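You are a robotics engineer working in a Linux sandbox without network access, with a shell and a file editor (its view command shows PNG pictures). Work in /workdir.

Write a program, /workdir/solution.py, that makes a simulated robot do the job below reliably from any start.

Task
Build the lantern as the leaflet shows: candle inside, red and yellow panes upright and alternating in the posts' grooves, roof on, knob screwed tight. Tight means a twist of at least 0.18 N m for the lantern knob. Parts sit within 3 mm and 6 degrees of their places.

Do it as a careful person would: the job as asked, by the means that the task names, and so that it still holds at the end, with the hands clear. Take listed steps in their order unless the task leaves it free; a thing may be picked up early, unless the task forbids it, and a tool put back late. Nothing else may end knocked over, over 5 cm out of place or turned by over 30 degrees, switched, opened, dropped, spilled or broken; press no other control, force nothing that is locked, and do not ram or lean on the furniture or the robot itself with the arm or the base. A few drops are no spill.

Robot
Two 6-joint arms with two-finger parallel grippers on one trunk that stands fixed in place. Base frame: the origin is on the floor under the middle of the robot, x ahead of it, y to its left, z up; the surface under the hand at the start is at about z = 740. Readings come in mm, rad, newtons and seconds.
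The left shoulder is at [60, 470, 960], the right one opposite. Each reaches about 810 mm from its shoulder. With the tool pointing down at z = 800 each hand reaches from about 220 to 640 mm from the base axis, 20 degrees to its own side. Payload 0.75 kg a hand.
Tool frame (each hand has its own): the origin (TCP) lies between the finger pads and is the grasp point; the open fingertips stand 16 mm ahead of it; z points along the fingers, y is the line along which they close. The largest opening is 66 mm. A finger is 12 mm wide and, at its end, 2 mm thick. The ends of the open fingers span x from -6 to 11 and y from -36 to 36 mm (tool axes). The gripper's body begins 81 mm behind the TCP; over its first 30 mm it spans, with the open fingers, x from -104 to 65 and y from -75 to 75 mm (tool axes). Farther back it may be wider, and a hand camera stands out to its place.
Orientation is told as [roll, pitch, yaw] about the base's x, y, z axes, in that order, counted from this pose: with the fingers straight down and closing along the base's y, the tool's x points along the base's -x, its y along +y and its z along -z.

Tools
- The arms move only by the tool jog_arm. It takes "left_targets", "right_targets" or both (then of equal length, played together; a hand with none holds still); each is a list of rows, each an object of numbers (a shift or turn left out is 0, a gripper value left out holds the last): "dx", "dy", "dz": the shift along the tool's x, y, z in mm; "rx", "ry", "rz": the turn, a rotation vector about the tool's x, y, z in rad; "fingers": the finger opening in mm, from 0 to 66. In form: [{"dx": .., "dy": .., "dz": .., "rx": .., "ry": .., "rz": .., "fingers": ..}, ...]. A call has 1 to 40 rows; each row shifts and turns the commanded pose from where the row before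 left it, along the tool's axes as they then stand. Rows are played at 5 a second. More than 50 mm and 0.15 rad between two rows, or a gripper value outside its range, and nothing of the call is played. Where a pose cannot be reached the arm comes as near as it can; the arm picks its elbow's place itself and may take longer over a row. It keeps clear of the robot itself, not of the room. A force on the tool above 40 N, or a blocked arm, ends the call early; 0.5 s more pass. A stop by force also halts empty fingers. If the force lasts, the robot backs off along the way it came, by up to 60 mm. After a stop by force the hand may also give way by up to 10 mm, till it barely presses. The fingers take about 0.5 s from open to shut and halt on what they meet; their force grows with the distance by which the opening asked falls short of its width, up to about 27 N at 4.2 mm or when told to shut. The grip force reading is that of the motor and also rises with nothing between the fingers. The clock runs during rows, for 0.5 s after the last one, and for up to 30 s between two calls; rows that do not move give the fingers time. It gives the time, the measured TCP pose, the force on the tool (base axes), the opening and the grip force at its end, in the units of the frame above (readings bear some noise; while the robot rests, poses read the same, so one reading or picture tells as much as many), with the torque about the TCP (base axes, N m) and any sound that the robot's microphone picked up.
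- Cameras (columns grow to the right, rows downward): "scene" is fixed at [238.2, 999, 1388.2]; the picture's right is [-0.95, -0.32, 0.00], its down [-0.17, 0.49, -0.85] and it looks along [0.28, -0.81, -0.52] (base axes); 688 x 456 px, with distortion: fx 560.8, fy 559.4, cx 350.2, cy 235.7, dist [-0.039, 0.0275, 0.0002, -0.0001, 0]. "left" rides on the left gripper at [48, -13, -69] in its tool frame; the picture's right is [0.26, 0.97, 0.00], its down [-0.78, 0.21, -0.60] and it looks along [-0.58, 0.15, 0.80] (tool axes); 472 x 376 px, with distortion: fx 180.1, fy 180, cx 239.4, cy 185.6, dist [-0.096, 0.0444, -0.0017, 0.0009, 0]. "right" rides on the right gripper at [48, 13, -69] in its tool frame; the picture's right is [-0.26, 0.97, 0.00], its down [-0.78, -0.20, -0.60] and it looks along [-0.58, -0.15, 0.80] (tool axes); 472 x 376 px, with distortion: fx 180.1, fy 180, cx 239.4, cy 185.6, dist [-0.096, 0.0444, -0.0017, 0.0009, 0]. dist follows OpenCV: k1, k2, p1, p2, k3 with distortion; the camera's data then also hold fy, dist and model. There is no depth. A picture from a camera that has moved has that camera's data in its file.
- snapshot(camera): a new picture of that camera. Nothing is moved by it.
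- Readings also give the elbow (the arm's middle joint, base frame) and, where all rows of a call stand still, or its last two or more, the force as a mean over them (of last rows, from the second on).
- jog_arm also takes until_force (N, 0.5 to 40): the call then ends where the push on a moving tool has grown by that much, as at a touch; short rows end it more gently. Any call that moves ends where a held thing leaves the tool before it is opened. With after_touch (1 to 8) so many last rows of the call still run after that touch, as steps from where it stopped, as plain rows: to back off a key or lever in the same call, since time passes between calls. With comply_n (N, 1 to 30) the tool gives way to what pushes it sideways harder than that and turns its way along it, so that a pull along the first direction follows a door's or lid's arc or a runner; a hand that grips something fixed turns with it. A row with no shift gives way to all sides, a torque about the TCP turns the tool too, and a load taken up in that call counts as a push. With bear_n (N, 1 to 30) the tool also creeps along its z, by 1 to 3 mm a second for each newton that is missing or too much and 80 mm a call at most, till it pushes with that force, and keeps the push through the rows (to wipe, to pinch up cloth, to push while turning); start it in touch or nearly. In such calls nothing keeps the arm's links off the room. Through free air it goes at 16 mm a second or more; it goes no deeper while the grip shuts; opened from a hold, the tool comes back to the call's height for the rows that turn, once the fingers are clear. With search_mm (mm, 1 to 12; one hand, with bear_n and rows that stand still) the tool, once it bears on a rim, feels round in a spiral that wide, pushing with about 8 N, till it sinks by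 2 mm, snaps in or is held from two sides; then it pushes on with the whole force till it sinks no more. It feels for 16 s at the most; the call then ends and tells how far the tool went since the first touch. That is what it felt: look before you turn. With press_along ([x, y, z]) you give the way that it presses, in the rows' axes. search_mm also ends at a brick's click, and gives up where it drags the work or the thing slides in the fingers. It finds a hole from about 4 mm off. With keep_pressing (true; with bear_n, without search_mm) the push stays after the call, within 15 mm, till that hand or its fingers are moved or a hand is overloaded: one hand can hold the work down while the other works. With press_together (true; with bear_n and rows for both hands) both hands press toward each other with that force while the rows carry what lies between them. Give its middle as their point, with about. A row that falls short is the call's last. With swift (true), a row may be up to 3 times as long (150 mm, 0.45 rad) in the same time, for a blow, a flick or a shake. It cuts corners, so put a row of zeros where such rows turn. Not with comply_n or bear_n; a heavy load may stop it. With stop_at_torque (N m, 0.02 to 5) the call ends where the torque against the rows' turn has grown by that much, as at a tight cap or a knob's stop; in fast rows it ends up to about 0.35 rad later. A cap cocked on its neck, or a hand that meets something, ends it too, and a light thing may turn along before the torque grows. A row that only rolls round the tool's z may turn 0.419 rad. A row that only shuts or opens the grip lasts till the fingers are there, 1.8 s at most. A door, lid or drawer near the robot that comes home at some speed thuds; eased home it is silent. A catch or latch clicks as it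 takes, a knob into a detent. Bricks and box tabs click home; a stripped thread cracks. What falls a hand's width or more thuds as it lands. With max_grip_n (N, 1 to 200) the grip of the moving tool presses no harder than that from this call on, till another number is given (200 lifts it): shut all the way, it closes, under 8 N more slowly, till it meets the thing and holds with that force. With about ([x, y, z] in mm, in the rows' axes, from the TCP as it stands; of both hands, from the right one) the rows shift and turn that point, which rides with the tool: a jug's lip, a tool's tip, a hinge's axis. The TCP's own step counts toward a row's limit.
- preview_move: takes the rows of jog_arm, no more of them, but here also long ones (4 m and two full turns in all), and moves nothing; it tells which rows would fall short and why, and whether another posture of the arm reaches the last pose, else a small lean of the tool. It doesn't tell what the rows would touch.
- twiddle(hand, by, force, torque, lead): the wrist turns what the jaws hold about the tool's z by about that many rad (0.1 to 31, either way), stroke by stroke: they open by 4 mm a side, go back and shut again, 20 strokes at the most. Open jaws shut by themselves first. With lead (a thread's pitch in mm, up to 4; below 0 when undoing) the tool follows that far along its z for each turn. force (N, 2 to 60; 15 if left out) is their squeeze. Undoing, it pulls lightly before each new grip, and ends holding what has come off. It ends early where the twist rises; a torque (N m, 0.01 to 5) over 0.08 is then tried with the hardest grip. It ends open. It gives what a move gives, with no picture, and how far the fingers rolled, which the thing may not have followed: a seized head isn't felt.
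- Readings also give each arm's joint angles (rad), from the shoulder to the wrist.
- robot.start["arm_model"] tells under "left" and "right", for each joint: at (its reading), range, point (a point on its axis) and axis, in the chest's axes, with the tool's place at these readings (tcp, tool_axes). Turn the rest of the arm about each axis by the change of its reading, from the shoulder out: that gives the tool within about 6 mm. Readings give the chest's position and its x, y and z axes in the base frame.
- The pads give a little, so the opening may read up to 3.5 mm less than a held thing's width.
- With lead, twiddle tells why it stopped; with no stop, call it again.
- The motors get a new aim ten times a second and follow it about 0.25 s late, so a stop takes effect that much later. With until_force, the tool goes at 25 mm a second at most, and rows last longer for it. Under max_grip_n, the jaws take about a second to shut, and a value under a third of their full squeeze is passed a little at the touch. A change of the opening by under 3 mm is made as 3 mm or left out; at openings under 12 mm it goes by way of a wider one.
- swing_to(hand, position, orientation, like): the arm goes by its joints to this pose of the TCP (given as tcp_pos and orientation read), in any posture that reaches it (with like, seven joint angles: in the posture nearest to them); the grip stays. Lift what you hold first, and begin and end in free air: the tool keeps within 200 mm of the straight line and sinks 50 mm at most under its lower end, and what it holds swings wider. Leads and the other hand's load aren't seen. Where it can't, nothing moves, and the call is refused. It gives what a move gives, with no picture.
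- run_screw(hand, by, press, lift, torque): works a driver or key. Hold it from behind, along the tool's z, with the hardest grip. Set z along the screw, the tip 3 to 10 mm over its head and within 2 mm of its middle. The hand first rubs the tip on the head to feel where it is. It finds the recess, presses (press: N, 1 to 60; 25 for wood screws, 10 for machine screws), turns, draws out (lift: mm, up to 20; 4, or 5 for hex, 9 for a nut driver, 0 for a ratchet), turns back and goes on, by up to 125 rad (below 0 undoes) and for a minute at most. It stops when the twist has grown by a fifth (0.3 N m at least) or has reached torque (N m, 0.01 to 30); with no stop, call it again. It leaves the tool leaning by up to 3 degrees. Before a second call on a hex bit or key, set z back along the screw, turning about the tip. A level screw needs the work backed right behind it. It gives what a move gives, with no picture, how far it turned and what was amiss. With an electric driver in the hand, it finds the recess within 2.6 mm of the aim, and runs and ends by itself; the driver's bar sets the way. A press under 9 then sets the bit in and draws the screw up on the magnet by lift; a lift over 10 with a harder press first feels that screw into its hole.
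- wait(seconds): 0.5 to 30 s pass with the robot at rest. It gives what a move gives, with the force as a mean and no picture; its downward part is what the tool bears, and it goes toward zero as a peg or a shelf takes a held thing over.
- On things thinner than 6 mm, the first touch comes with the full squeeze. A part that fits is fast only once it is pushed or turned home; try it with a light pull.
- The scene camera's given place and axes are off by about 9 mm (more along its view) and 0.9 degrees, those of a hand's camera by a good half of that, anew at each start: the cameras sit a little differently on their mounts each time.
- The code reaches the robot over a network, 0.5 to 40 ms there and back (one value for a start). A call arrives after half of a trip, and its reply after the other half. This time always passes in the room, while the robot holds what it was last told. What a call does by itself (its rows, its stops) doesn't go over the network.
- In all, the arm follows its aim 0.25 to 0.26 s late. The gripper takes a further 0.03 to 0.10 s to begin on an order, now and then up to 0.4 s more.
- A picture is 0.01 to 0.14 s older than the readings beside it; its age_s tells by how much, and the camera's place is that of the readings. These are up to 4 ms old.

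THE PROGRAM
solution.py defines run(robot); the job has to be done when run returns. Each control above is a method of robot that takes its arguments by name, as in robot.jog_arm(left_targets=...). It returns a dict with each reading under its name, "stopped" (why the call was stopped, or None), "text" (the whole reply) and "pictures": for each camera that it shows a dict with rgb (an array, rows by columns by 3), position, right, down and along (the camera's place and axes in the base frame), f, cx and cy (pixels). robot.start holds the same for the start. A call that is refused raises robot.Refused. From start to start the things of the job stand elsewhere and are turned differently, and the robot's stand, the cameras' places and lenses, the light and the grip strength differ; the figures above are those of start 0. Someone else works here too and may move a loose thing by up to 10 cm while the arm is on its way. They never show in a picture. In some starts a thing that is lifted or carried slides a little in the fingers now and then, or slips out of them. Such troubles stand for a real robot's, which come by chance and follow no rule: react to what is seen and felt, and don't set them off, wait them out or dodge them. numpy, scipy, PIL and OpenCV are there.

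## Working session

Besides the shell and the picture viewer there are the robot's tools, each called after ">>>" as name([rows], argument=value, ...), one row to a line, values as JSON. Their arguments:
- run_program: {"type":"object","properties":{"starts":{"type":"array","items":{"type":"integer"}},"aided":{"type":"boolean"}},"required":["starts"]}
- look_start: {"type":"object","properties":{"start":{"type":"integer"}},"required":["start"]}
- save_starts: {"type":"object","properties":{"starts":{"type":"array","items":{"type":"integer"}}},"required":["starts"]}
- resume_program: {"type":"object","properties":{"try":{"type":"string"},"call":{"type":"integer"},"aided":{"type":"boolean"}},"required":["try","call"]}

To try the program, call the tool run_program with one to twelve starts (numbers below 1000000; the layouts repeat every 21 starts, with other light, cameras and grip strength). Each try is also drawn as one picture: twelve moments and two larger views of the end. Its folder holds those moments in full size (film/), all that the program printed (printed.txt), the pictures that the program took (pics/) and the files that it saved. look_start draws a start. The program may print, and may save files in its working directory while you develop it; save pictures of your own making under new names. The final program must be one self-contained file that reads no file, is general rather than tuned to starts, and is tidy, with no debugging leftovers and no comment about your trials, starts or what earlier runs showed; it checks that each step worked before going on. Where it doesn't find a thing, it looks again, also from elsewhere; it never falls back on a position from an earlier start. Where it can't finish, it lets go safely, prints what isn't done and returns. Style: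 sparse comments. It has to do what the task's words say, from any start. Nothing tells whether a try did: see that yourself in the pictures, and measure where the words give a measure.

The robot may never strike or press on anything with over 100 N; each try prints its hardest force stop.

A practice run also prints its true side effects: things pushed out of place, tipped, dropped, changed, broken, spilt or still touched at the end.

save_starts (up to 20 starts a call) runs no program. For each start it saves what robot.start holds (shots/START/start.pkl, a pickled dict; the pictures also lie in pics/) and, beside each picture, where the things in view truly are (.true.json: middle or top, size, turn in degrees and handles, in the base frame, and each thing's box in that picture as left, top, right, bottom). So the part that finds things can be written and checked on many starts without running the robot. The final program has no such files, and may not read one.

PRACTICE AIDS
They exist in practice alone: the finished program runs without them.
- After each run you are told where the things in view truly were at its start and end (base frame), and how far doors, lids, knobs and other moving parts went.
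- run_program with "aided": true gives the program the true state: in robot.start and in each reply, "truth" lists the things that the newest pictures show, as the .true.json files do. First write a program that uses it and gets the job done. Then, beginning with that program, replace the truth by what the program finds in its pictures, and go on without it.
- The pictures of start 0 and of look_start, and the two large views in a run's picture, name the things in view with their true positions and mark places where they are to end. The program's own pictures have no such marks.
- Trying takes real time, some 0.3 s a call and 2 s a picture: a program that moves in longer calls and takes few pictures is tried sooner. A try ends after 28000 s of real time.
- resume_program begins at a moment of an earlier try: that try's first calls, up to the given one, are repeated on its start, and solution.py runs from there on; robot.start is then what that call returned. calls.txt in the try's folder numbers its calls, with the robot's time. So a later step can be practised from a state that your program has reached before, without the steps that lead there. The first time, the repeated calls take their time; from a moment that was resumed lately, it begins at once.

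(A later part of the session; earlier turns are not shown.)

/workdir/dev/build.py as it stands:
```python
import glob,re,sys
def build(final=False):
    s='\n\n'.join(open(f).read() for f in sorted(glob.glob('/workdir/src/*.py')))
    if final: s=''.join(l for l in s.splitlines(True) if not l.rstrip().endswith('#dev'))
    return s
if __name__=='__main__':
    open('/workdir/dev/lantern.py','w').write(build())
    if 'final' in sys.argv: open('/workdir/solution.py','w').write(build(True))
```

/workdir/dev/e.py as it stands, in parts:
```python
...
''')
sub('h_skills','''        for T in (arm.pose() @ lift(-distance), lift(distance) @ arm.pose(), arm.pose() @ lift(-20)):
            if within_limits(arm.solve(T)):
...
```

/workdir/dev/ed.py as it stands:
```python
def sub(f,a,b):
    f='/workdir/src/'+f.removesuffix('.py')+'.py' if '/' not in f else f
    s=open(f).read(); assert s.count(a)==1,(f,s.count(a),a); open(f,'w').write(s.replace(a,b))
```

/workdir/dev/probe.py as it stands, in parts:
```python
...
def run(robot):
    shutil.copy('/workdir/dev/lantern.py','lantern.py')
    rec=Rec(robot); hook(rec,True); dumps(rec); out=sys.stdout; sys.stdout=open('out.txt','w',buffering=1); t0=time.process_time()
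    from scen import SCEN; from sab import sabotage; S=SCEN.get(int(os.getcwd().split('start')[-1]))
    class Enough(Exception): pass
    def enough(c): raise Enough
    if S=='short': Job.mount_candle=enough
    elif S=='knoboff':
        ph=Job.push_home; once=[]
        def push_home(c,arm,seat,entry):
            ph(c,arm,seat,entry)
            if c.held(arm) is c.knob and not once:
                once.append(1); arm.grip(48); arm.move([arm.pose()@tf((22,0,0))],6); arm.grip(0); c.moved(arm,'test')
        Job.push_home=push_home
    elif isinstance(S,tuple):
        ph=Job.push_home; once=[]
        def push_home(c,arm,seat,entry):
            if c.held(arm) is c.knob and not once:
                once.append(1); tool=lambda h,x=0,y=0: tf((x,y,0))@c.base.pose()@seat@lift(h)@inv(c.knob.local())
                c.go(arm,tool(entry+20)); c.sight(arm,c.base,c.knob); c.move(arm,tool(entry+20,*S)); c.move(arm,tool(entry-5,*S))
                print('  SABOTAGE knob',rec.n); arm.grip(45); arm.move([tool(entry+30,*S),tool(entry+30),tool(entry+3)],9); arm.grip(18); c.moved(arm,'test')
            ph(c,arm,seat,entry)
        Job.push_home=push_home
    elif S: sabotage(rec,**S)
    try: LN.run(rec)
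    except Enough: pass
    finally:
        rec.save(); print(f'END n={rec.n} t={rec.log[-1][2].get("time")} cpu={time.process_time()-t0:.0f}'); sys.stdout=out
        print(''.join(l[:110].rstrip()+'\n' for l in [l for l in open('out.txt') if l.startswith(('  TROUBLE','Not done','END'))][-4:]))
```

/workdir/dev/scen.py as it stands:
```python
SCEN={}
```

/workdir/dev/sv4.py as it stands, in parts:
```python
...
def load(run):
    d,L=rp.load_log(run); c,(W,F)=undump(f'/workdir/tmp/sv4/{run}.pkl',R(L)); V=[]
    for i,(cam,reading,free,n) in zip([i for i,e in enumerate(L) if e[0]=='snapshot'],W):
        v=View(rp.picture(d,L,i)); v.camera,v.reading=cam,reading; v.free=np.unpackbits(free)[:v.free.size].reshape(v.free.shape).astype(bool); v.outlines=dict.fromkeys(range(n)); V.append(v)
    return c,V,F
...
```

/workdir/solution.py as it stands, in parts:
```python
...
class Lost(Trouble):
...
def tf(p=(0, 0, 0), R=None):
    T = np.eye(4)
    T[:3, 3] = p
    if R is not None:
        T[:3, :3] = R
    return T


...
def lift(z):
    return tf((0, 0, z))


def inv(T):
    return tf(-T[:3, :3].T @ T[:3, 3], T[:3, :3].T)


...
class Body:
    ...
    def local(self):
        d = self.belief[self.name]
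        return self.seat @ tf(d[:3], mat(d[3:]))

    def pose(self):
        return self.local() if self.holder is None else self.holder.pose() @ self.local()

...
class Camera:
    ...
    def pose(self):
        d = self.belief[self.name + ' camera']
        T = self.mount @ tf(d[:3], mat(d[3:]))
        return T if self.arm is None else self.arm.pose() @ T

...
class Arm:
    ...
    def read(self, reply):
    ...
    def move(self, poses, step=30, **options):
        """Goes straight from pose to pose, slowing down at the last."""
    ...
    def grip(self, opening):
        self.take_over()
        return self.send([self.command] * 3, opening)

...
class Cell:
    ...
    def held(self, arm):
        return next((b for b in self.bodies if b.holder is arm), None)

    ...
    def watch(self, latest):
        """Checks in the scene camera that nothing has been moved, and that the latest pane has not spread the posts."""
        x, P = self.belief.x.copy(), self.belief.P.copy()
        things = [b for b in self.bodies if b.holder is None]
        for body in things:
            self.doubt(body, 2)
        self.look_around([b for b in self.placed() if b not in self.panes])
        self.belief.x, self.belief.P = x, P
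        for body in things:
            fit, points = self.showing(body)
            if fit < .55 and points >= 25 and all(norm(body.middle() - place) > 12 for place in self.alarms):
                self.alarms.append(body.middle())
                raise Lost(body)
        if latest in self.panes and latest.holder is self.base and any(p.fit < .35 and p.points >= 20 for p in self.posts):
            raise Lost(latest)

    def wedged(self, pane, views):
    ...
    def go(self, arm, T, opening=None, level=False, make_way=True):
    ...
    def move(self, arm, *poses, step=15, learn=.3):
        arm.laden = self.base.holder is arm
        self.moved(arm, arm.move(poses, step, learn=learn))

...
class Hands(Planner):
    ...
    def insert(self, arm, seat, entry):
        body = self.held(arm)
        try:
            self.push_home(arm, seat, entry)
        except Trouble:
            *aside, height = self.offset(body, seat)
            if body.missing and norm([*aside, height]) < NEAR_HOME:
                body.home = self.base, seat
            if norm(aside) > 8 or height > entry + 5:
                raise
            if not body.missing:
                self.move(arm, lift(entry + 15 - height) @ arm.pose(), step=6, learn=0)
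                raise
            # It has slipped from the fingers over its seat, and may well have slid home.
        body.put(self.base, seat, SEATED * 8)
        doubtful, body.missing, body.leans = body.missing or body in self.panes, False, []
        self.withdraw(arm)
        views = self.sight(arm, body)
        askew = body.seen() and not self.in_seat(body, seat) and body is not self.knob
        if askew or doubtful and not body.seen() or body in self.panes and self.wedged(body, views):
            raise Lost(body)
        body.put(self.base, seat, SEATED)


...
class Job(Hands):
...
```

View /tmp/inside.png

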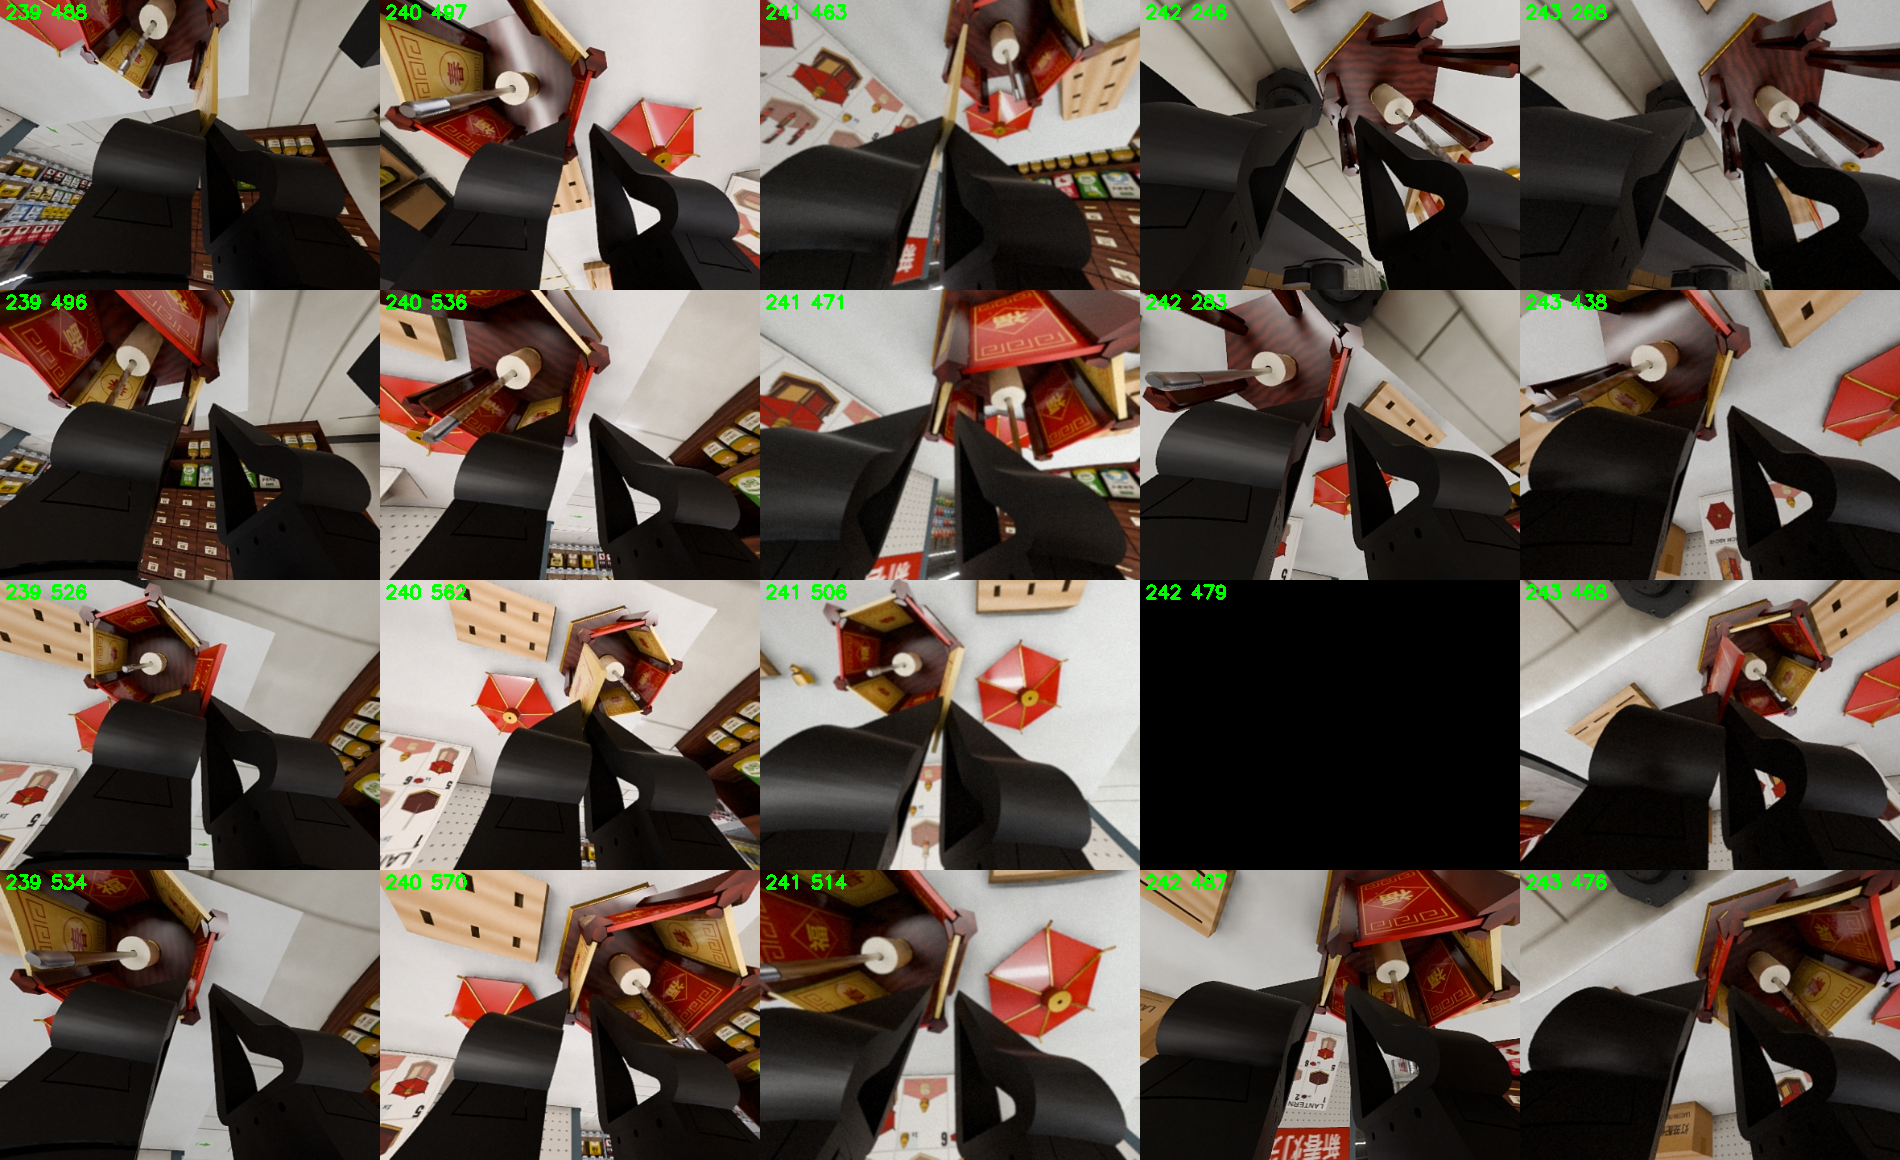

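```bash
cd /workdir/dev; F=$(grep -l "def watch" ../src/*.py); echo $F; grep -n "def watch" -A 20 $F; python3 - $(basename $F .py) <<'E'
import sys
from ed import *
sub('h_skills',"body.missing or body in self.panes, False, []","body.missing or body in self.posts + self.panes, False, []")
sub(sys.argv[1],'''        if latest in self.panes and latest.holder is self.base and any(p.fit < .35 and p.points >= 20 for p in self.posts):
            raise Lost(latest)
''','''        amiss = [p for p in self.posts if p.holder is self.base and p.fit < .35 and p.points >= 20]
        if amiss and latest in self.posts + self.panes and latest.holder is self.base:
            raise Lost(latest if latest in self.panes else amiss[0])
''')
sub(sys.argv[1],'''"""Checks in the scene camera that nothing has been moved, and that the latest pane has not spread the posts."""''',
'''"""Checks in the scene camera that nothing has been moved, and that no post is gone or pushed aside by a pane."""''')
s=open('probe.py').read()
s=s.replace("    elif S=='knoboff':","""    elif S in ('posts','postdrop'):
        Job.mount_pane=enough; ins=Job.insert; ph=Job.push_home; count=[]
        def push_home(c,arm,seat,entry):
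            b=c.held(arm)
            if b in c.posts: count.append(1)
            if S=='postdrop' and b in c.posts and len(count)==2:
                tool=lambda h,x=0: tf((x,0,0))@c.base.pose()@seat@lift(h)@inv(b.local())
                c.go(arm,tool(entry+30,70)); c.move(arm,tool(5,70)); print('  SABOTAGE post',rec.n); w=arm.opening; arm.grip(45)
                arm.move([tool(entry+30,70),tool(entry+30),tool(0)],12); arm.grip(w); return
            ph(c,arm,seat,entry)
        def insert(c,arm,seat,entry):
            b=c.held(arm); ins(c,arm,seat,entry)
            if b in c.posts and len(count)!=2: raise Lost(b)
        Job.push_home=push_home; Job.insert=insert
    elif S=='knoboff':""",1)
open('probe.py','w').write(s)
open('scen.py','w').write("SCEN={238:'posts',113:'postdrop'}\n")
E
cd /workdir; python3 dev/build.py; cd dev; python3 -c "from dbg import *; print(Lost,lift,inv,tf)"; cd ..; cp dev/probe.py solution.py
```

```text
../src/f_cell.py
189:    def watch(self, latest):
190-        """Checks in the scene camera that nothing has been moved, and that the latest pane has not spread the posts."""
191-        x, P = self.belief.x.copy(), self.belief.P.copy()
192-        things = [b for b in self.bodies if b.holder is None]
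193-        for body in things:
194-            self.doubt(body, 2)
195-        self.look_around([b for b in self.placed() if b not in self.panes])
196-        self.belief.x, self.belief.P = x, P
197-        print('    watch', ' '.join(f'{b.name[:6]}:{self.showing(b)[0]:.2f}/{self.showing(b)[1]}' for b in things), [f'{b.name}:{b.fit:.2f}/{b.points}' for b in self.bodies if b.points >= 10 and b.fit < .5])  #dev
198-        for body in things:
199-            fit, points = self.showing(body)
200-            if fit < .55 and points >= 25 and all(norm(body.middle() - place) > 12 for place in self.alarms):
201-                self.alarms.append(body.middle())
202-                raise Lost(body)
203-        if latest in self.panes and latest.holder is self.base and any(p.fit < .35 and p.points >= 20 for p in self.posts):
204-            raise Lost(latest)
205-
206-    def wedged(self, pane, views):
207-        """Whether, by all looks so far, a pane pushes one of its posts aside, as it does when it has missed the groove."""
208-        x, P = self.belief.x.copy(), self.belief.P.copy()
209-        posts = sorted(self.posts, key=lambda post: norm(post.middle() - pane.middle()))[:2]
<class 'lantern.Lost'> <function lift at 0x7fbb9a7ad080> <function inv at 0x7fbb9a7ad120> <function tf at 0x7fbb9a7acf40>
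```

>>> run_program(starts=[238,113], aided=true)

```text
start 238: the program ran to its end; ended at 718 s after 301 calls; force stops 0; side effects: none; picture: runs/077_start238/film.png
truly, at the start (base frame, mm): lantern base middle [632.0, -113.0, 840.0], turned 81.0 degrees; battery candle middle [342.0, -133.0, 775.0], turned 167.0 degrees; lantern post middle [359.0, 394.0, 811.0], turned 176.0 degrees; lantern post middle [355.0, 339.0, 811.0], turned 176.0 degrees; lantern post middle [352.0, 284.0, 811.0], turned 176.0 degrees; lantern post middle [409.0, 390.0, 811.0], turned 176.0 degrees; lantern post middle [405.0, 335.0, 811.0], turned 176.0 degrees; lantern post middle [402.0, 280.0, 811.0], turned 176.0 degrees; yellow lantern pane middle [404.0, -50.0, 802.0], turned -92.0 degrees; red lantern pane middle [401.0, -143.0, 802.0], turned -92.0 degrees; yellow lantern pane middle [399.0, -236.0, 802.0], turned -92.0 degrees; red lantern pane middle [468.0, -52.0, 802.0], turned -92.0 degrees; yellow lantern pane middle [465.0, -145.0, 802.0], turned -92.0 degrees; red lantern pane middle [463.0, -238.0, 802.0], turned -92.0 degrees; lantern roof middle [606.0, 158.0, 768.0], turned -103.0 degrees; lantern knob middle [595.0, -351.0, 754.0], turned 68.0 degrees
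truly, at the end (base frame, mm): lantern base middle [379.0, 126.0, 840.0], turned 142.0 degrees; battery candle middle [379.0, 127.0, 805.0], turned -96.0 degrees; lantern post middle [389.0, 197.0, 817.0], turned 82.0 degrees; lantern post middle [369.0, 54.0, 817.0], turned -98.0 degrees; lantern post middle [436.0, 82.0, 817.0], turned -38.0 degrees; lantern post middle [446.0, 153.0, 817.0], turned 22.0 degrees; lantern post middle [322.0, 170.0, 817.0], turned 143.0 degrees; lantern post middle [313.0, 98.0, 817.0], turned -158.0 degrees; yellow lantern pane middle [404.0, -50.0, 802.0], turned -92.0 degrees; red lantern pane middle [401.0, -143.0, 802.0], turned -92.0 degrees; yellow lantern pane middle [399.0, -236.0, 802.0], turned -92.0 degrees; red lantern pane middle [468.0, -52.0, 802.0], turned -92.0 degrees; yellow lantern pane middle [465.0, -145.0, 802.0], turned -92.0 degrees; red lantern pane middle [463.0, -238.0, 802.0], turned -92.0 degrees; lantern roof middle [606.0, 158.0, 768.0], turned -103.0 degrees; lantern knob middle [595.0, -351.0, 754.0], turned 68.0 degrees
  TROUBLE 214 the post 5 is not where it was @mount_post/fit/insert
  TROUBLE 243 the post 0 is not where it was @mount_post/fit/insert
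  TROUBLE 293 the post 4 is not where it was @mount_post/fit/insert/insert
END n=301 t=None cpu=116

start 113: the program ran to its end; ended at 814 s after 366 calls; force stops 0; side effects: none; picture: runs/077_start113/film.png
truly, at the start (base frame, mm): lantern base middle [614.0, 88.0, 840.0], turned 76.0 degrees; battery candle middle [466.0, 112.0, 775.0], turned 41.0 degrees; lantern post middle [392.0, 338.0, 811.0], turned -180.0 degrees; lantern post middle [392.0, 283.0, 811.0], turned -180.0 degrees; lantern post middle [392.0, 228.0, 811.0], turned -180.0 degrees; lantern post middle [442.0, 338.0, 811.0], turned -180.0 degrees; lantern post middle [442.0, 283.0, 811.0], turned -180.0 degrees; lantern post middle [442.0, 228.0, 811.0], turned -180.0 degrees; yellow lantern pane middle [469.0, -148.0, 802.0], turned -73.0 degrees; red lantern pane middle [497.0, -237.0, 802.0], turned -73.0 degrees; yellow lantern pane middle [525.0, -325.0, 802.0], turned -73.0 degrees; red lantern pane middle [530.0, -129.0, 802.0], turned -73.0 degrees; yellow lantern pane middle [558.0, -217.0, 802.0], turned -73.0 degrees; red lantern pane middle [586.0, -306.0, 802.0], turned -73.0 degrees; lantern roof middle [622.0, 402.0, 768.0], turned 5.0 degrees; lantern knob middle [417.0, -14.0, 754.0], turned -67.0 degrees
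truly, at the end (base frame, mm): lantern base middle [418.0, 486.0, 840.0], turned 60.0 degrees; battery candle middle [418.0, 486.0, 805.0], turned -74.0 degrees; lantern post middle [383.0, 549.0, 817.0], turned 119.0 degrees; lantern post middle [454.0, 423.0, 817.0], turned -60.0 degrees; lantern post middle [490.0, 485.0, 817.0], turned 0.0 degrees; lantern post middle [455.0, 548.0, 817.0], turned 60.0 degrees; lantern post middle [346.0, 486.0, 817.0], turned -180.0 degrees; lantern post middle [382.0, 424.0, 817.0], turned -120.0 degrees; yellow lantern pane middle [469.0, -148.0, 802.0], turned -73.0 degrees; red lantern pane middle [497.0, -237.0, 802.0], turned -73.0 degrees; yellow lantern pane middle [525.0, -325.0, 802.0], turned -73.0 degrees; red lantern pane middle [530.0, -129.0, 802.0], turned -73.0 degrees; yellow lantern pane middle [558.0, -217.0, 802.0], turned -73.0 degrees; red lantern pane middle [586.0, -306.0, 802.0], turned -73.0 degrees; lantern roof middle [622.0, 402.0, 768.0], turned 5.0 degrees; lantern knob middle [417.0, -14.0, 754.0], turned -67.0 degrees
  TROUBLE 278 the post 0 is not where it was @mount_post/fit/insert
  TROUBLE 333 the post 5 is not where it was @mount_post/fit/insert
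  TROUBLE 359 the post 4 is not where it was @mount_post/fit/insert
END n=366 t=None cpu=120
```

```bash
cd /workdir; cp dev/final_074.py solution.py; for d in runs/077_*; do echo == $d; grep -E "STEP|TROUBLE|SABOT|seated|confirm|Not done|END|watch" $d/out.txt | sed 's/watch.*\[/watch [/' | grep -v 'watch \[\]' | cut -c1-150; done
```

```text
== runs/077_start113
STEP arrange call 36
STEP arrange call 54
STEP mount_candle call 55
   seated candle [-0.1  0.5 -0.2] 0.70/158
STEP mount_post call 78
   seated post 2 [-0.8 -0.1  0.5] 0.90/16
  TROUBLE 104 the post 2 is not where it was @mount_post/fit/insert
    confirm post 2 0.98/57 [ 0.6 -0.8 -5.6]
STEP mount_post call 109
  SABOTAGE post 121
  TROUBLE 127 the post 3 is not where it was @mount_post/fit/insert/insert/sight/sight
    confirm post 3 0.03/64 [0. 0. 0.]
    confirm post 3 0.19/47 [0. 0. 0.]
    confirm post 3 0.09/137 [0. 0. 0.]
    confirm post 3 0.03/122 [0. 0. 0.]
    confirm post 3 0.03/64 [0. 0. 0.]
STEP arrange call 156
STEP mount_post call 157
STEP mount_post call 209
   seated post 3 [ 2.2 -2.  -3.3] 0.86/73
  TROUBLE 222 the post 3 is not where it was @mount_post/fit/insert
    confirm post 3 0.94/55 [ 0.  -0.5 -3.6]
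STEP mount_post call 229
   seated post 1 [-2.3 -0.1  0. ] 1.00/23
  TROUBLE 251 the post 1 is not where it was @mount_post/fit/insert
    confirm post 1 0.85/54 [ 0.6 -0.3 -7.6]
STEP mount_post call 256
   seated post 0 [ 0.1  0.  -2.2] 0.89/36
  TROUBLE 278 the post 0 is not where it was @mount_post/fit/insert
    confirm post 0 0.99/78 [-0.1 -1.1 -2.9]
STEP mount_post call 283
   seated post 5 [ 0.3 -0.1 -0.8] 0.81/27
  TROUBLE 333 the post 5 is not where it was @mount_post/fit/insert
    confirm post 5 0.91/69 [ 0.4  0.  -4.1]
STEP mount_post call 338
   seated post 4 [-2.5 -0.1  0. ] 1.00/25
  TROUBLE 359 the post 4 is not where it was @mount_post/fit/insert
    confirm post 4 0.96/49 [ 0.3  1.4 -1.1]
STEP enough call 366
END n=366 t=None cpu=120
== runs/077_start238
STEP arrange call 35
  TROUBLE 49 the right arm cannot reach a pose @arrange/shift/set_down/go/joints_for
STEP arrange call 51
STEP arrange call 56
STEP arrange call 76
STEP mount_candle call 77
   seated candle [-0.6 -0.6 -0.3] 0.98/144
STEP mount_post call 95
   seated post 2 [-1.8 -0.3 -1.6] 0.96/27
  TROUBLE 121 the post 2 is not where it was @mount_post/fit/insert
    confirm post 2 0.97/64 [  0.9  -0.4 -10.8]
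STEP mount_post call 128
   seated post 1 [-0.1 -0.1 -1. ] 0.97/33
STEP mount_post call 153
   seated post 3 [ 0.2 -0.2 -2.2] 0.90/38
  TROUBLE 183 the post 3 is not where it was @mount_post/fit/insert
    confirm post 3 1.00/55 [ 0.9 -0.6 -8.9]
STEP mount_post call 188
   seated post 5 [-1.2 -0.  -0. ] 0.99/29
  TROUBLE 214 the post 5 is not where it was @mount_post/fit/insert
    confirm post 5 0.91/38 [-0.2  0.7 -4.2]
STEP mount_post call 219
   seated post 0 [ 0.3 -0.3 -1.4] 0.93/43
  TROUBLE 243 the post 0 is not where it was @mount_post/fit/insert
    confirm post 0 0.94/60 [ 0.5 -0.5 -6. ]
STEP mount_post call 248
   seated post 4 [0. 0. 0.] 0.27/20
  TROUBLE 293 the post 4 is not where it was @mount_post/fit/insert/insert
    confirm post 4 0.98/58 [-0.  -0.  -1.9]
STEP enough call 301
END n=301 t=None cpu=116
```

```bash
cd /workdir; echo "SCEN={}" > dev/scen.py; python3 dev/build.py final && python3 dev/lint.py; diff dev/final_074.py solution.py; cp solution.py dev/final_078.py
```

```text
unused def __len__
unused def __getitem__
unused def __lt__
long []
1221c1221
<         """Checks in the scene camera that nothing has been moved, and that the latest pane has not spread the posts."""
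---
>         """Checks in the scene camera that nothing has been moved, and that no post is gone or pushed aside by a pane."""
1233,1234c1233,1235
<         if latest in self.panes and latest.holder is self.base and any(p.fit < .35 and p.points >= 20 for p in self.posts):
<             raise Lost(latest)
---
>         amiss = [p for p in self.posts if p.holder is self.base and p.fit < .35 and p.points >= 20]
>         if amiss and latest in self.posts + self.panes and latest.holder is self.base:
>             raise Lost(latest if latest in self.panes else amiss[0])
2253c2254
<         doubtful, body.missing, body.leans = body.missing or body in self.panes, False, []
---
>         doubtful, body.missing, body.leans = body.missing or body in self.posts + self.panes, False, []
```

>>> run_program(starts=[244,245,246,247,248,259])

```text
start 244: the program ran to its end; ended at 1169 s after 574 calls; force stops 0; side effects: none; picture: runs/078_start244/film.png
truly, at the start (base frame, mm): lantern base middle [524.0, 31.0, 840.0], turned 178.0 degrees; battery candle middle [648.0, -121.0, 775.0], turned 68.0 degrees; lantern post middle [352.0, 303.0, 811.0], turned -165.0 degrees; lantern post middle [367.0, 250.0, 811.0], turned -165.0 degrees; lantern post middle [381.0, 197.0, 811.0], turned -165.0 degrees; lantern post middle [400.0, 317.0, 811.0], turned -165.0 degrees; lantern post middle [415.0, 263.0, 811.0], turned -165.0 degrees; lantern post middle [429.0, 210.0, 811.0], turned -165.0 degrees; yellow lantern pane middle [366.0, -179.0, 802.0], turned -64.0 degrees; red lantern pane middle [407.0, -263.0, 802.0], turned -64.0 degrees; yellow lantern pane middle [447.0, -347.0, 802.0], turned -64.0 degrees; red lantern pane middle [424.0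, -152.0, 802.0], turned -64.0 degrees; yellow lantern pane middle [464.0, -236.0, 802.0], turned -64.0 degrees; red lantern pane middle [505.0, -319.0, 802.0], turned -64.0 degrees; lantern roof middle [606.0, 289.0, 768.0], turned 180.0 degrees; lantern knob middle [625.0, -295.0, 754.0], turned -94.0 degrees
truly, at the end (base frame, mm): lantern base middle [402.0, 57.0, 840.0], turned 130.0 degrees; lantern post middle [377.0, -11.0, 817.0], turned -110.0 degrees; lantern post middle [331.0, 44.0, 817.0], turned -170.0 degrees; lantern post middle [448.0, 2.0, 817.0], turned -49.0 degrees; lantern post middle [473.0, 70.0, 817.0], turned 10.0 degrees; yellow lantern pane middle [355.0, 16.0, 824.0], turned -50.0 degrees; red lantern pane middle [413.0, -5.0, 824.0], turned -169.0 degrees; yellow lantern pane middle [460.0, 36.0, 824.0], turned 69.0 degrees; lantern roof middle [402.0, 57.0, 900.0], turned 130.0 degrees; lantern knob middle [402.0, 57.0, 948.0], turned -171.0 degrees; post holder middle [390.0, 257.0, 752.0], turned -75.0 degrees; pane holder middle [438.0, -248.0, 751.0], turned -64.0 degrees

start 245: the program ran to its end; ended at 1151 s after 594 calls; force stops 0; side effects: none; picture: runs/078_start245/film.png
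truly, at the start (base frame, mm): lantern base middle [633.0, 238.0, 840.0], turned -119.0 degrees; battery candle middle [435.0, 282.0, 775.0], turned -15.0 degrees; lantern post middle [390.0, 462.0, 811.0], turned -177.0 degrees; lantern post middle [393.0, 407.0, 811.0], turned -177.0 degrees; lantern post middle [396.0, 352.0, 811.0], turned -177.0 degrees; lantern post middle [440.0, 465.0, 811.0], turned -177.0 degrees; lantern post middle [443.0, 410.0, 811.0], turned -177.0 degrees; lantern post middle [446.0, 355.0, 811.0], turned -177.0 degrees; yellow lantern pane middle [382.0, 28.0, 802.0], turned -93.0 degrees; red lantern pane middle [377.0, -65.0, 802.0], turned -93.0 degrees; yellow lantern pane middle [372.0, -158.0, 802.0], turned -93.0 degrees; red lantern pane middle [446.0, 25.0, 802.0], turned -93.0 degrees; yellow lantern pane middle [441.0, -68.0, 802.0], turned -93.0 degrees; red lantern pane middle [436.0, -161.0, 802.0], turned -93.0 degrees; lantern roof middle [640.0, 579.0, 768.0], turned 90.0 degrees; lantern knob middle [607.0, -119.0, 754.0], turned 20.0 degrees
truly, at the end (base frame, mm): lantern base middle [422.0, 624.0, 840.0], turned -150.0 degrees; lantern post middle [360.0, 661.0, 817.0], turned 149.0 degrees; lantern post middle [484.0, 660.0, 817.0], turned 31.0 degrees; lantern post middle [422.0, 696.0, 817.0], turned 89.0 degrees; yellow lantern pane middle [452.0, 678.0, 824.0], turned -31.0 degrees; red lantern pane middle [391.0, 679.0, 824.0], turned -150.0 degrees; lantern roof middle [422.0, 624.0, 900.0], turned 89.0 degrees; lantern knob middle [422.0, 624.0, 948.0], turned -163.0 degrees; post holder middle [417.0, 408.0, 752.0], turned -87.0 degrees; red red date dish middle [471.0, -786.0, 762.0], turned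 2.0 degrees

start 246: the program ran to its end; ended at 1041 s after 534 calls; force stops 0; side effects: none; picture: runs/078_start246/film.png
truly, at the start (base frame, mm): lantern base middle [526.0, 251.0, 840.0], turned 168.0 degrees; battery candle middle [633.0, 12.0, 775.0], turned 110.0 degrees; lantern post middle [373.0, 536.0, 811.0], turned 173.0 degrees; lantern post middle [366.0, 482.0, 811.0], turned 173.0 degrees; lantern post middle [358.0, 427.0, 811.0], turned 173.0 degrees; lantern post middle [422.0, 530.0, 811.0], turned 173.0 degrees; lantern post middle [415.0, 475.0, 811.0], turned 173.0 degrees; lantern post middle [408.0, 421.0, 811.0], turned 173.0 degrees; yellow lantern pane middle [416.0, 25.0, 802.0], turned -71.0 degrees; red lantern pane middle [447.0, -62.0, 802.0], turned -71.0 degrees; yellow lantern pane middle [478.0, -150.0, 802.0], turned -71.0 degrees; red lantern pane middle [477.0, 46.0, 802.0], turned -71.0 degrees; yellow lantern pane middle [507.0, -41.0, 802.0], turned -71.0 degrees; red lantern pane middle [538.0, -129.0, 802.0], turned -71.0 degrees; lantern roof middle [579.0, 497.0, 768.0], turned 85.0 degrees; lantern knob middle [384.0, -241.0, 754.0], turned -83.0 degrees
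truly, at the end (base frame, mm): lantern base middle [465.0, 259.0, 840.0], turned 150.0 degrees; lantern post middle [527.0, 295.0, 817.0], turned 29.0 degrees; lantern post middle [402.0, 296.0, 817.0], turned 150.0 degrees; yellow lantern pane middle [434.0, 313.0, 824.0], turned -149.0 degrees; red lantern pane middle [496.0, 313.0, 824.0], turned 149.0 degrees; lantern roof middle [465.0, 259.0, 900.0], turned 29.0 degrees; lantern knob middle [465.0, 259.0, 948.0], turned -136.0 degrees; post holder middle [390.0, 478.0, 752.0], turned -97.0 degrees; red red date dish middle [471.0, -786.0, 762.0], turned 2.0 degrees

start 247: the program ran to its end; ended at 1148 s after 570 calls; force stops 0; side effects: none; picture: runs/078_start247/film.png
truly, at the start (base frame, mm): lantern base middle [604.0, 153.0, 840.0], turned 168.0 degrees; battery candle middle [402.0, 84.0, 775.0], turned -174.0 degrees; lantern post middle [427.0, 510.0, 811.0], turned 166.0 degrees; lantern post middle [414.0, 456.0, 811.0], turned 166.0 degrees; lantern post middle [401.0, 403.0, 811.0], turned 166.0 degrees; lantern post middle [475.0, 498.0, 811.0], turned 166.0 degrees; lantern post middle [462.0, 445.0, 811.0], turned 166.0 degrees; lantern post middle [449.0, 391.0, 811.0], turned 166.0 degrees; yellow lantern pane middle [543.0, -83.0, 802.0], turned -110.0 degrees; red lantern pane middle [511.0, -170.0, 802.0], turned -110.0 degrees; yellow lantern pane middle [478.0, -257.0, 802.0], turned -110.0 degrees; red lantern pane middle [603.0, -105.0, 802.0], turned -110.0 degrees; yellow lantern pane middle [571.0, -193.0, 802.0], turned -110.0 degrees; red lantern pane middle [538.0, -280.0, 802.0], turned -110.0 degrees; lantern roof middle [656.0, 406.0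, 768.0], turned 179.0 degrees; lantern knob middle [404.0, -125.0, 754.0], turned -131.0 degrees
truly, at the end (base frame, mm): lantern base middle [462.0, 220.0, 840.0], turned 90.0 degrees; lantern post middle [400.0, 255.0, 817.0], turned 150.0 degrees; lantern post middle [525.0, 256.0, 817.0], turned 30.0 degrees; lantern post middle [462.0, 292.0, 817.0], turned 91.0 degrees; red lantern pane middle [493.0, 274.0, 824.0], turned 150.0 degrees; yellow lantern pane middle [431.0, 274.0, 824.0], turned -149.0 degrees; lantern roof middle [463.0, 219.0, 900.0], turned 151.0 degrees; lantern knob middle [462.0, 220.0, 948.0], turned -152.0 degrees; post holder middle [437.0, 451.0, 752.0], turned -104.0 degrees

start 248: the program ran to its end; ended at 1093 s after 551 calls; force stops 0; side effects: none; picture: runs/078_start248/film.png
truly, at the start (base frame, mm): lantern base middle [515.0, 185.0, 840.0], turned 69.0 degrees; battery candle middle [520.0, -334.0, 775.0], turned -91.0 degrees; lantern post middle [387.0, 488.0, 811.0], turned 174.0 degrees; lantern post middle [381.0, 433.0, 811.0], turned 174.0 degrees; lantern post middle [375.0, 378.0, 811.0], turned 174.0 degrees; lantern post middle [437.0, 482.0, 811.0], turned 174.0 degrees; lantern post middle [431.0, 427.0, 811.0], turned 174.0 degrees; lantern post middle [425.0, 373.0, 811.0], turned 174.0 degrees; yellow lantern pane middle [405.0, -5.0, 802.0], turned -89.0 degrees; red lantern pane middle [406.0, -98.0, 802.0], turned -89.0 degrees; yellow lantern pane middle [408.0, -191.0, 802.0], turned -89.0 degrees; red lantern pane middle [469.0, -4.0, 802.0], turned -89.0 degrees; yellow lantern pane middle [470.0, -97.0, 802.0], turned -89.0 degrees; red lantern pane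 middle [472.0, -190.0, 802.0], turned -89.0 degrees; lantern roof middle [622.0, 470.0, 768.0], turned -100.0 degrees; lantern knob middle [562.0, -105.0, 754.0], turned 87.0 degrees
truly, at the end (base frame, mm): lantern base middle [428.0, 197.0, 840.0], turned 90.0 degrees; lantern post middle [429.0, 269.0, 817.0], turned 90.0 degrees; lantern post middle [491.0, 233.0, 817.0], turned 30.0 degrees; lantern post middle [366.0, 234.0, 817.0], turned 150.0 degrees; yellow lantern pane middle [460.0, 251.0, 824.0], turned 150.0 degrees; red lantern pane middle [398.0, 251.0, 824.0], turned -151.0 degrees; lantern roof middle [428.0, 197.0, 900.0], turned -151.0 degrees; lantern knob middle [428.0, 197.0, 948.0], turned -144.0 degrees; post holder middle [405.0, 430.0, 752.0], turned -96.0 degrees

start 259: the program ran to its end; ended at 1137 s after 555 calls; force stops 0; side effects: none; picture: runs/078_start259/film.png
truly, at the start (base frame, mm): lantern base middle [632.0, -113.0, 840.0], turned 81.0 degrees; battery candle middle [342.0, -133.0, 775.0], turned 167.0 degrees; lantern post middle [359.0, 394.0, 811.0], turned 176.0 degrees; lantern post middle [355.0, 339.0, 811.0], turned 176.0 degrees; lantern post middle [352.0, 284.0, 811.0], turned 176.0 degrees; lantern post middle [409.0, 390.0, 811.0], turned 176.0 degrees; lantern post middle [405.0, 335.0, 811.0], turned 176.0 degrees; lantern post middle [402.0, 280.0, 811.0], turned 176.0 degrees; yellow lantern pane middle [404.0, -50.0, 802.0], turned -92.0 degrees; red lantern pane middle [401.0, -143.0, 802.0], turned -92.0 degrees; yellow lantern pane middle [399.0, -236.0, 802.0], turned -92.0 degrees; red lantern pane middle [468.0, -52.0, 802.0], turned -92.0 degrees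; yellow lantern pane middle [465.0, -145.0, 802.0], turned -92.0 degrees; red lantern pane middle [463.0, -238.0, 802.0], turned -92.0 degrees; lantern roof middle [606.0, 158.0, 768.0], turned -103.0 degrees; lantern knob middle [595.0, -351.0, 754.0], turned 68.0 degrees
truly, at the end (base frame, mm): lantern base middle [377.0, 124.0, 840.0], turned 80.0 degrees; lantern post middle [445.0, 149.0, 817.0], turned 20.0 degrees; yellow lantern pane middle [417.0, 172.0, 824.0], turned 141.0 degrees; lantern roof middle [377.0, 124.0, 900.0], turned -159.0 degrees; lantern knob middle [377.0, 124.0, 948.0], turned -143.0 degrees; post holder middle [380.0, 337.0, 752.0], turned -94.0 degrees
```

```bash
cd /workdir; cmp solution.py dev/final_078.py && echo same; for d in runs/078_start2*; do echo "$d: [$(cat $d/printed.txt)] $(grep wait $d/calls.txt | tr '\n' ';')"; done; python3 - <<'E'
import glob,json,numpy as np,cv2
B={244:(402,57),245:(422,624),246:(465,259),247:(462,220),248:(428,197),259:(377,124)}
num=lambda f:int(f.split('/')[-1].split('_')[0])
def tile(s,f):
    im=cv2.resize(cv2.imread(f),(330,260)); cv2.putText(im,f'{s} {f.split("/")[-1][:-4]}',(5,18),0,.6,(0,255,0),2); return im
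R=[];W=[]
for s,b in B.items():
    d=f'runs/078_start{s}'
    F=sorted([f for f in glob.glob(d+'/pics/*.json') if 'scene' not in f],key=num)
    P=np.array([json.load(open(f))['position'] for f in F]); D=np.hypot(*(P[:,:2]-b).T)
    k=[i for i in range(1,len(F)-2) if D[i]<140 and D[i-1]<140 and 920<P[i,2]<1005 and P[i-1,2]-P[i,2]>62 and num(F[i])-num(F[i-1])>=6 and i>.35*len(F)]
    print(s,[num(F[i]) for i in k]); k=k[:6]
    R.append(np.hstack([tile(s,F[i][:-4]+'png') for i in (k[0],k[1],k[-3],k[-2],k[-1]-1,k[-1])]))
    A=sorted([f for f in glob.glob(d+'/pics/*.png') if num(f)],key=num); n=0
    for l in open(d+'/calls.txt'):
        n+='snapshot' in l
        if 'wait' in l: W.append(np.hstack([tile(s,f) for f in A[n-3:n+3]]))
cv2.imwrite('/tmp/inside.png',np.vstack(R)); cv2.imwrite('/tmp/rec1.png',np.vstack(W) if W else np.zeros((9,9,3),np.uint8))
E
```

```text
same
runs/078_start244: [] 254 527.0 s wait;355 726.2 s wait;
runs/078_start245: [] 316 626.4 s wait;
runs/078_start246: [] 
runs/078_start247: [] 
runs/078_start248: [] 
runs/078_start259: [] 206 430.2 s wait;
244 [312, 334, 361, 386, 428, 464]
245 [285, 316, 343, 380, 416, 454]
246 [265, 289, 315, 341, 379, 414]
247 [271, 305, 339, 380, 417, 449]
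248 [276, 298, 327, 355, 392, 419, 429]
259 [268, 291, 319, 346, 385, 422]
```

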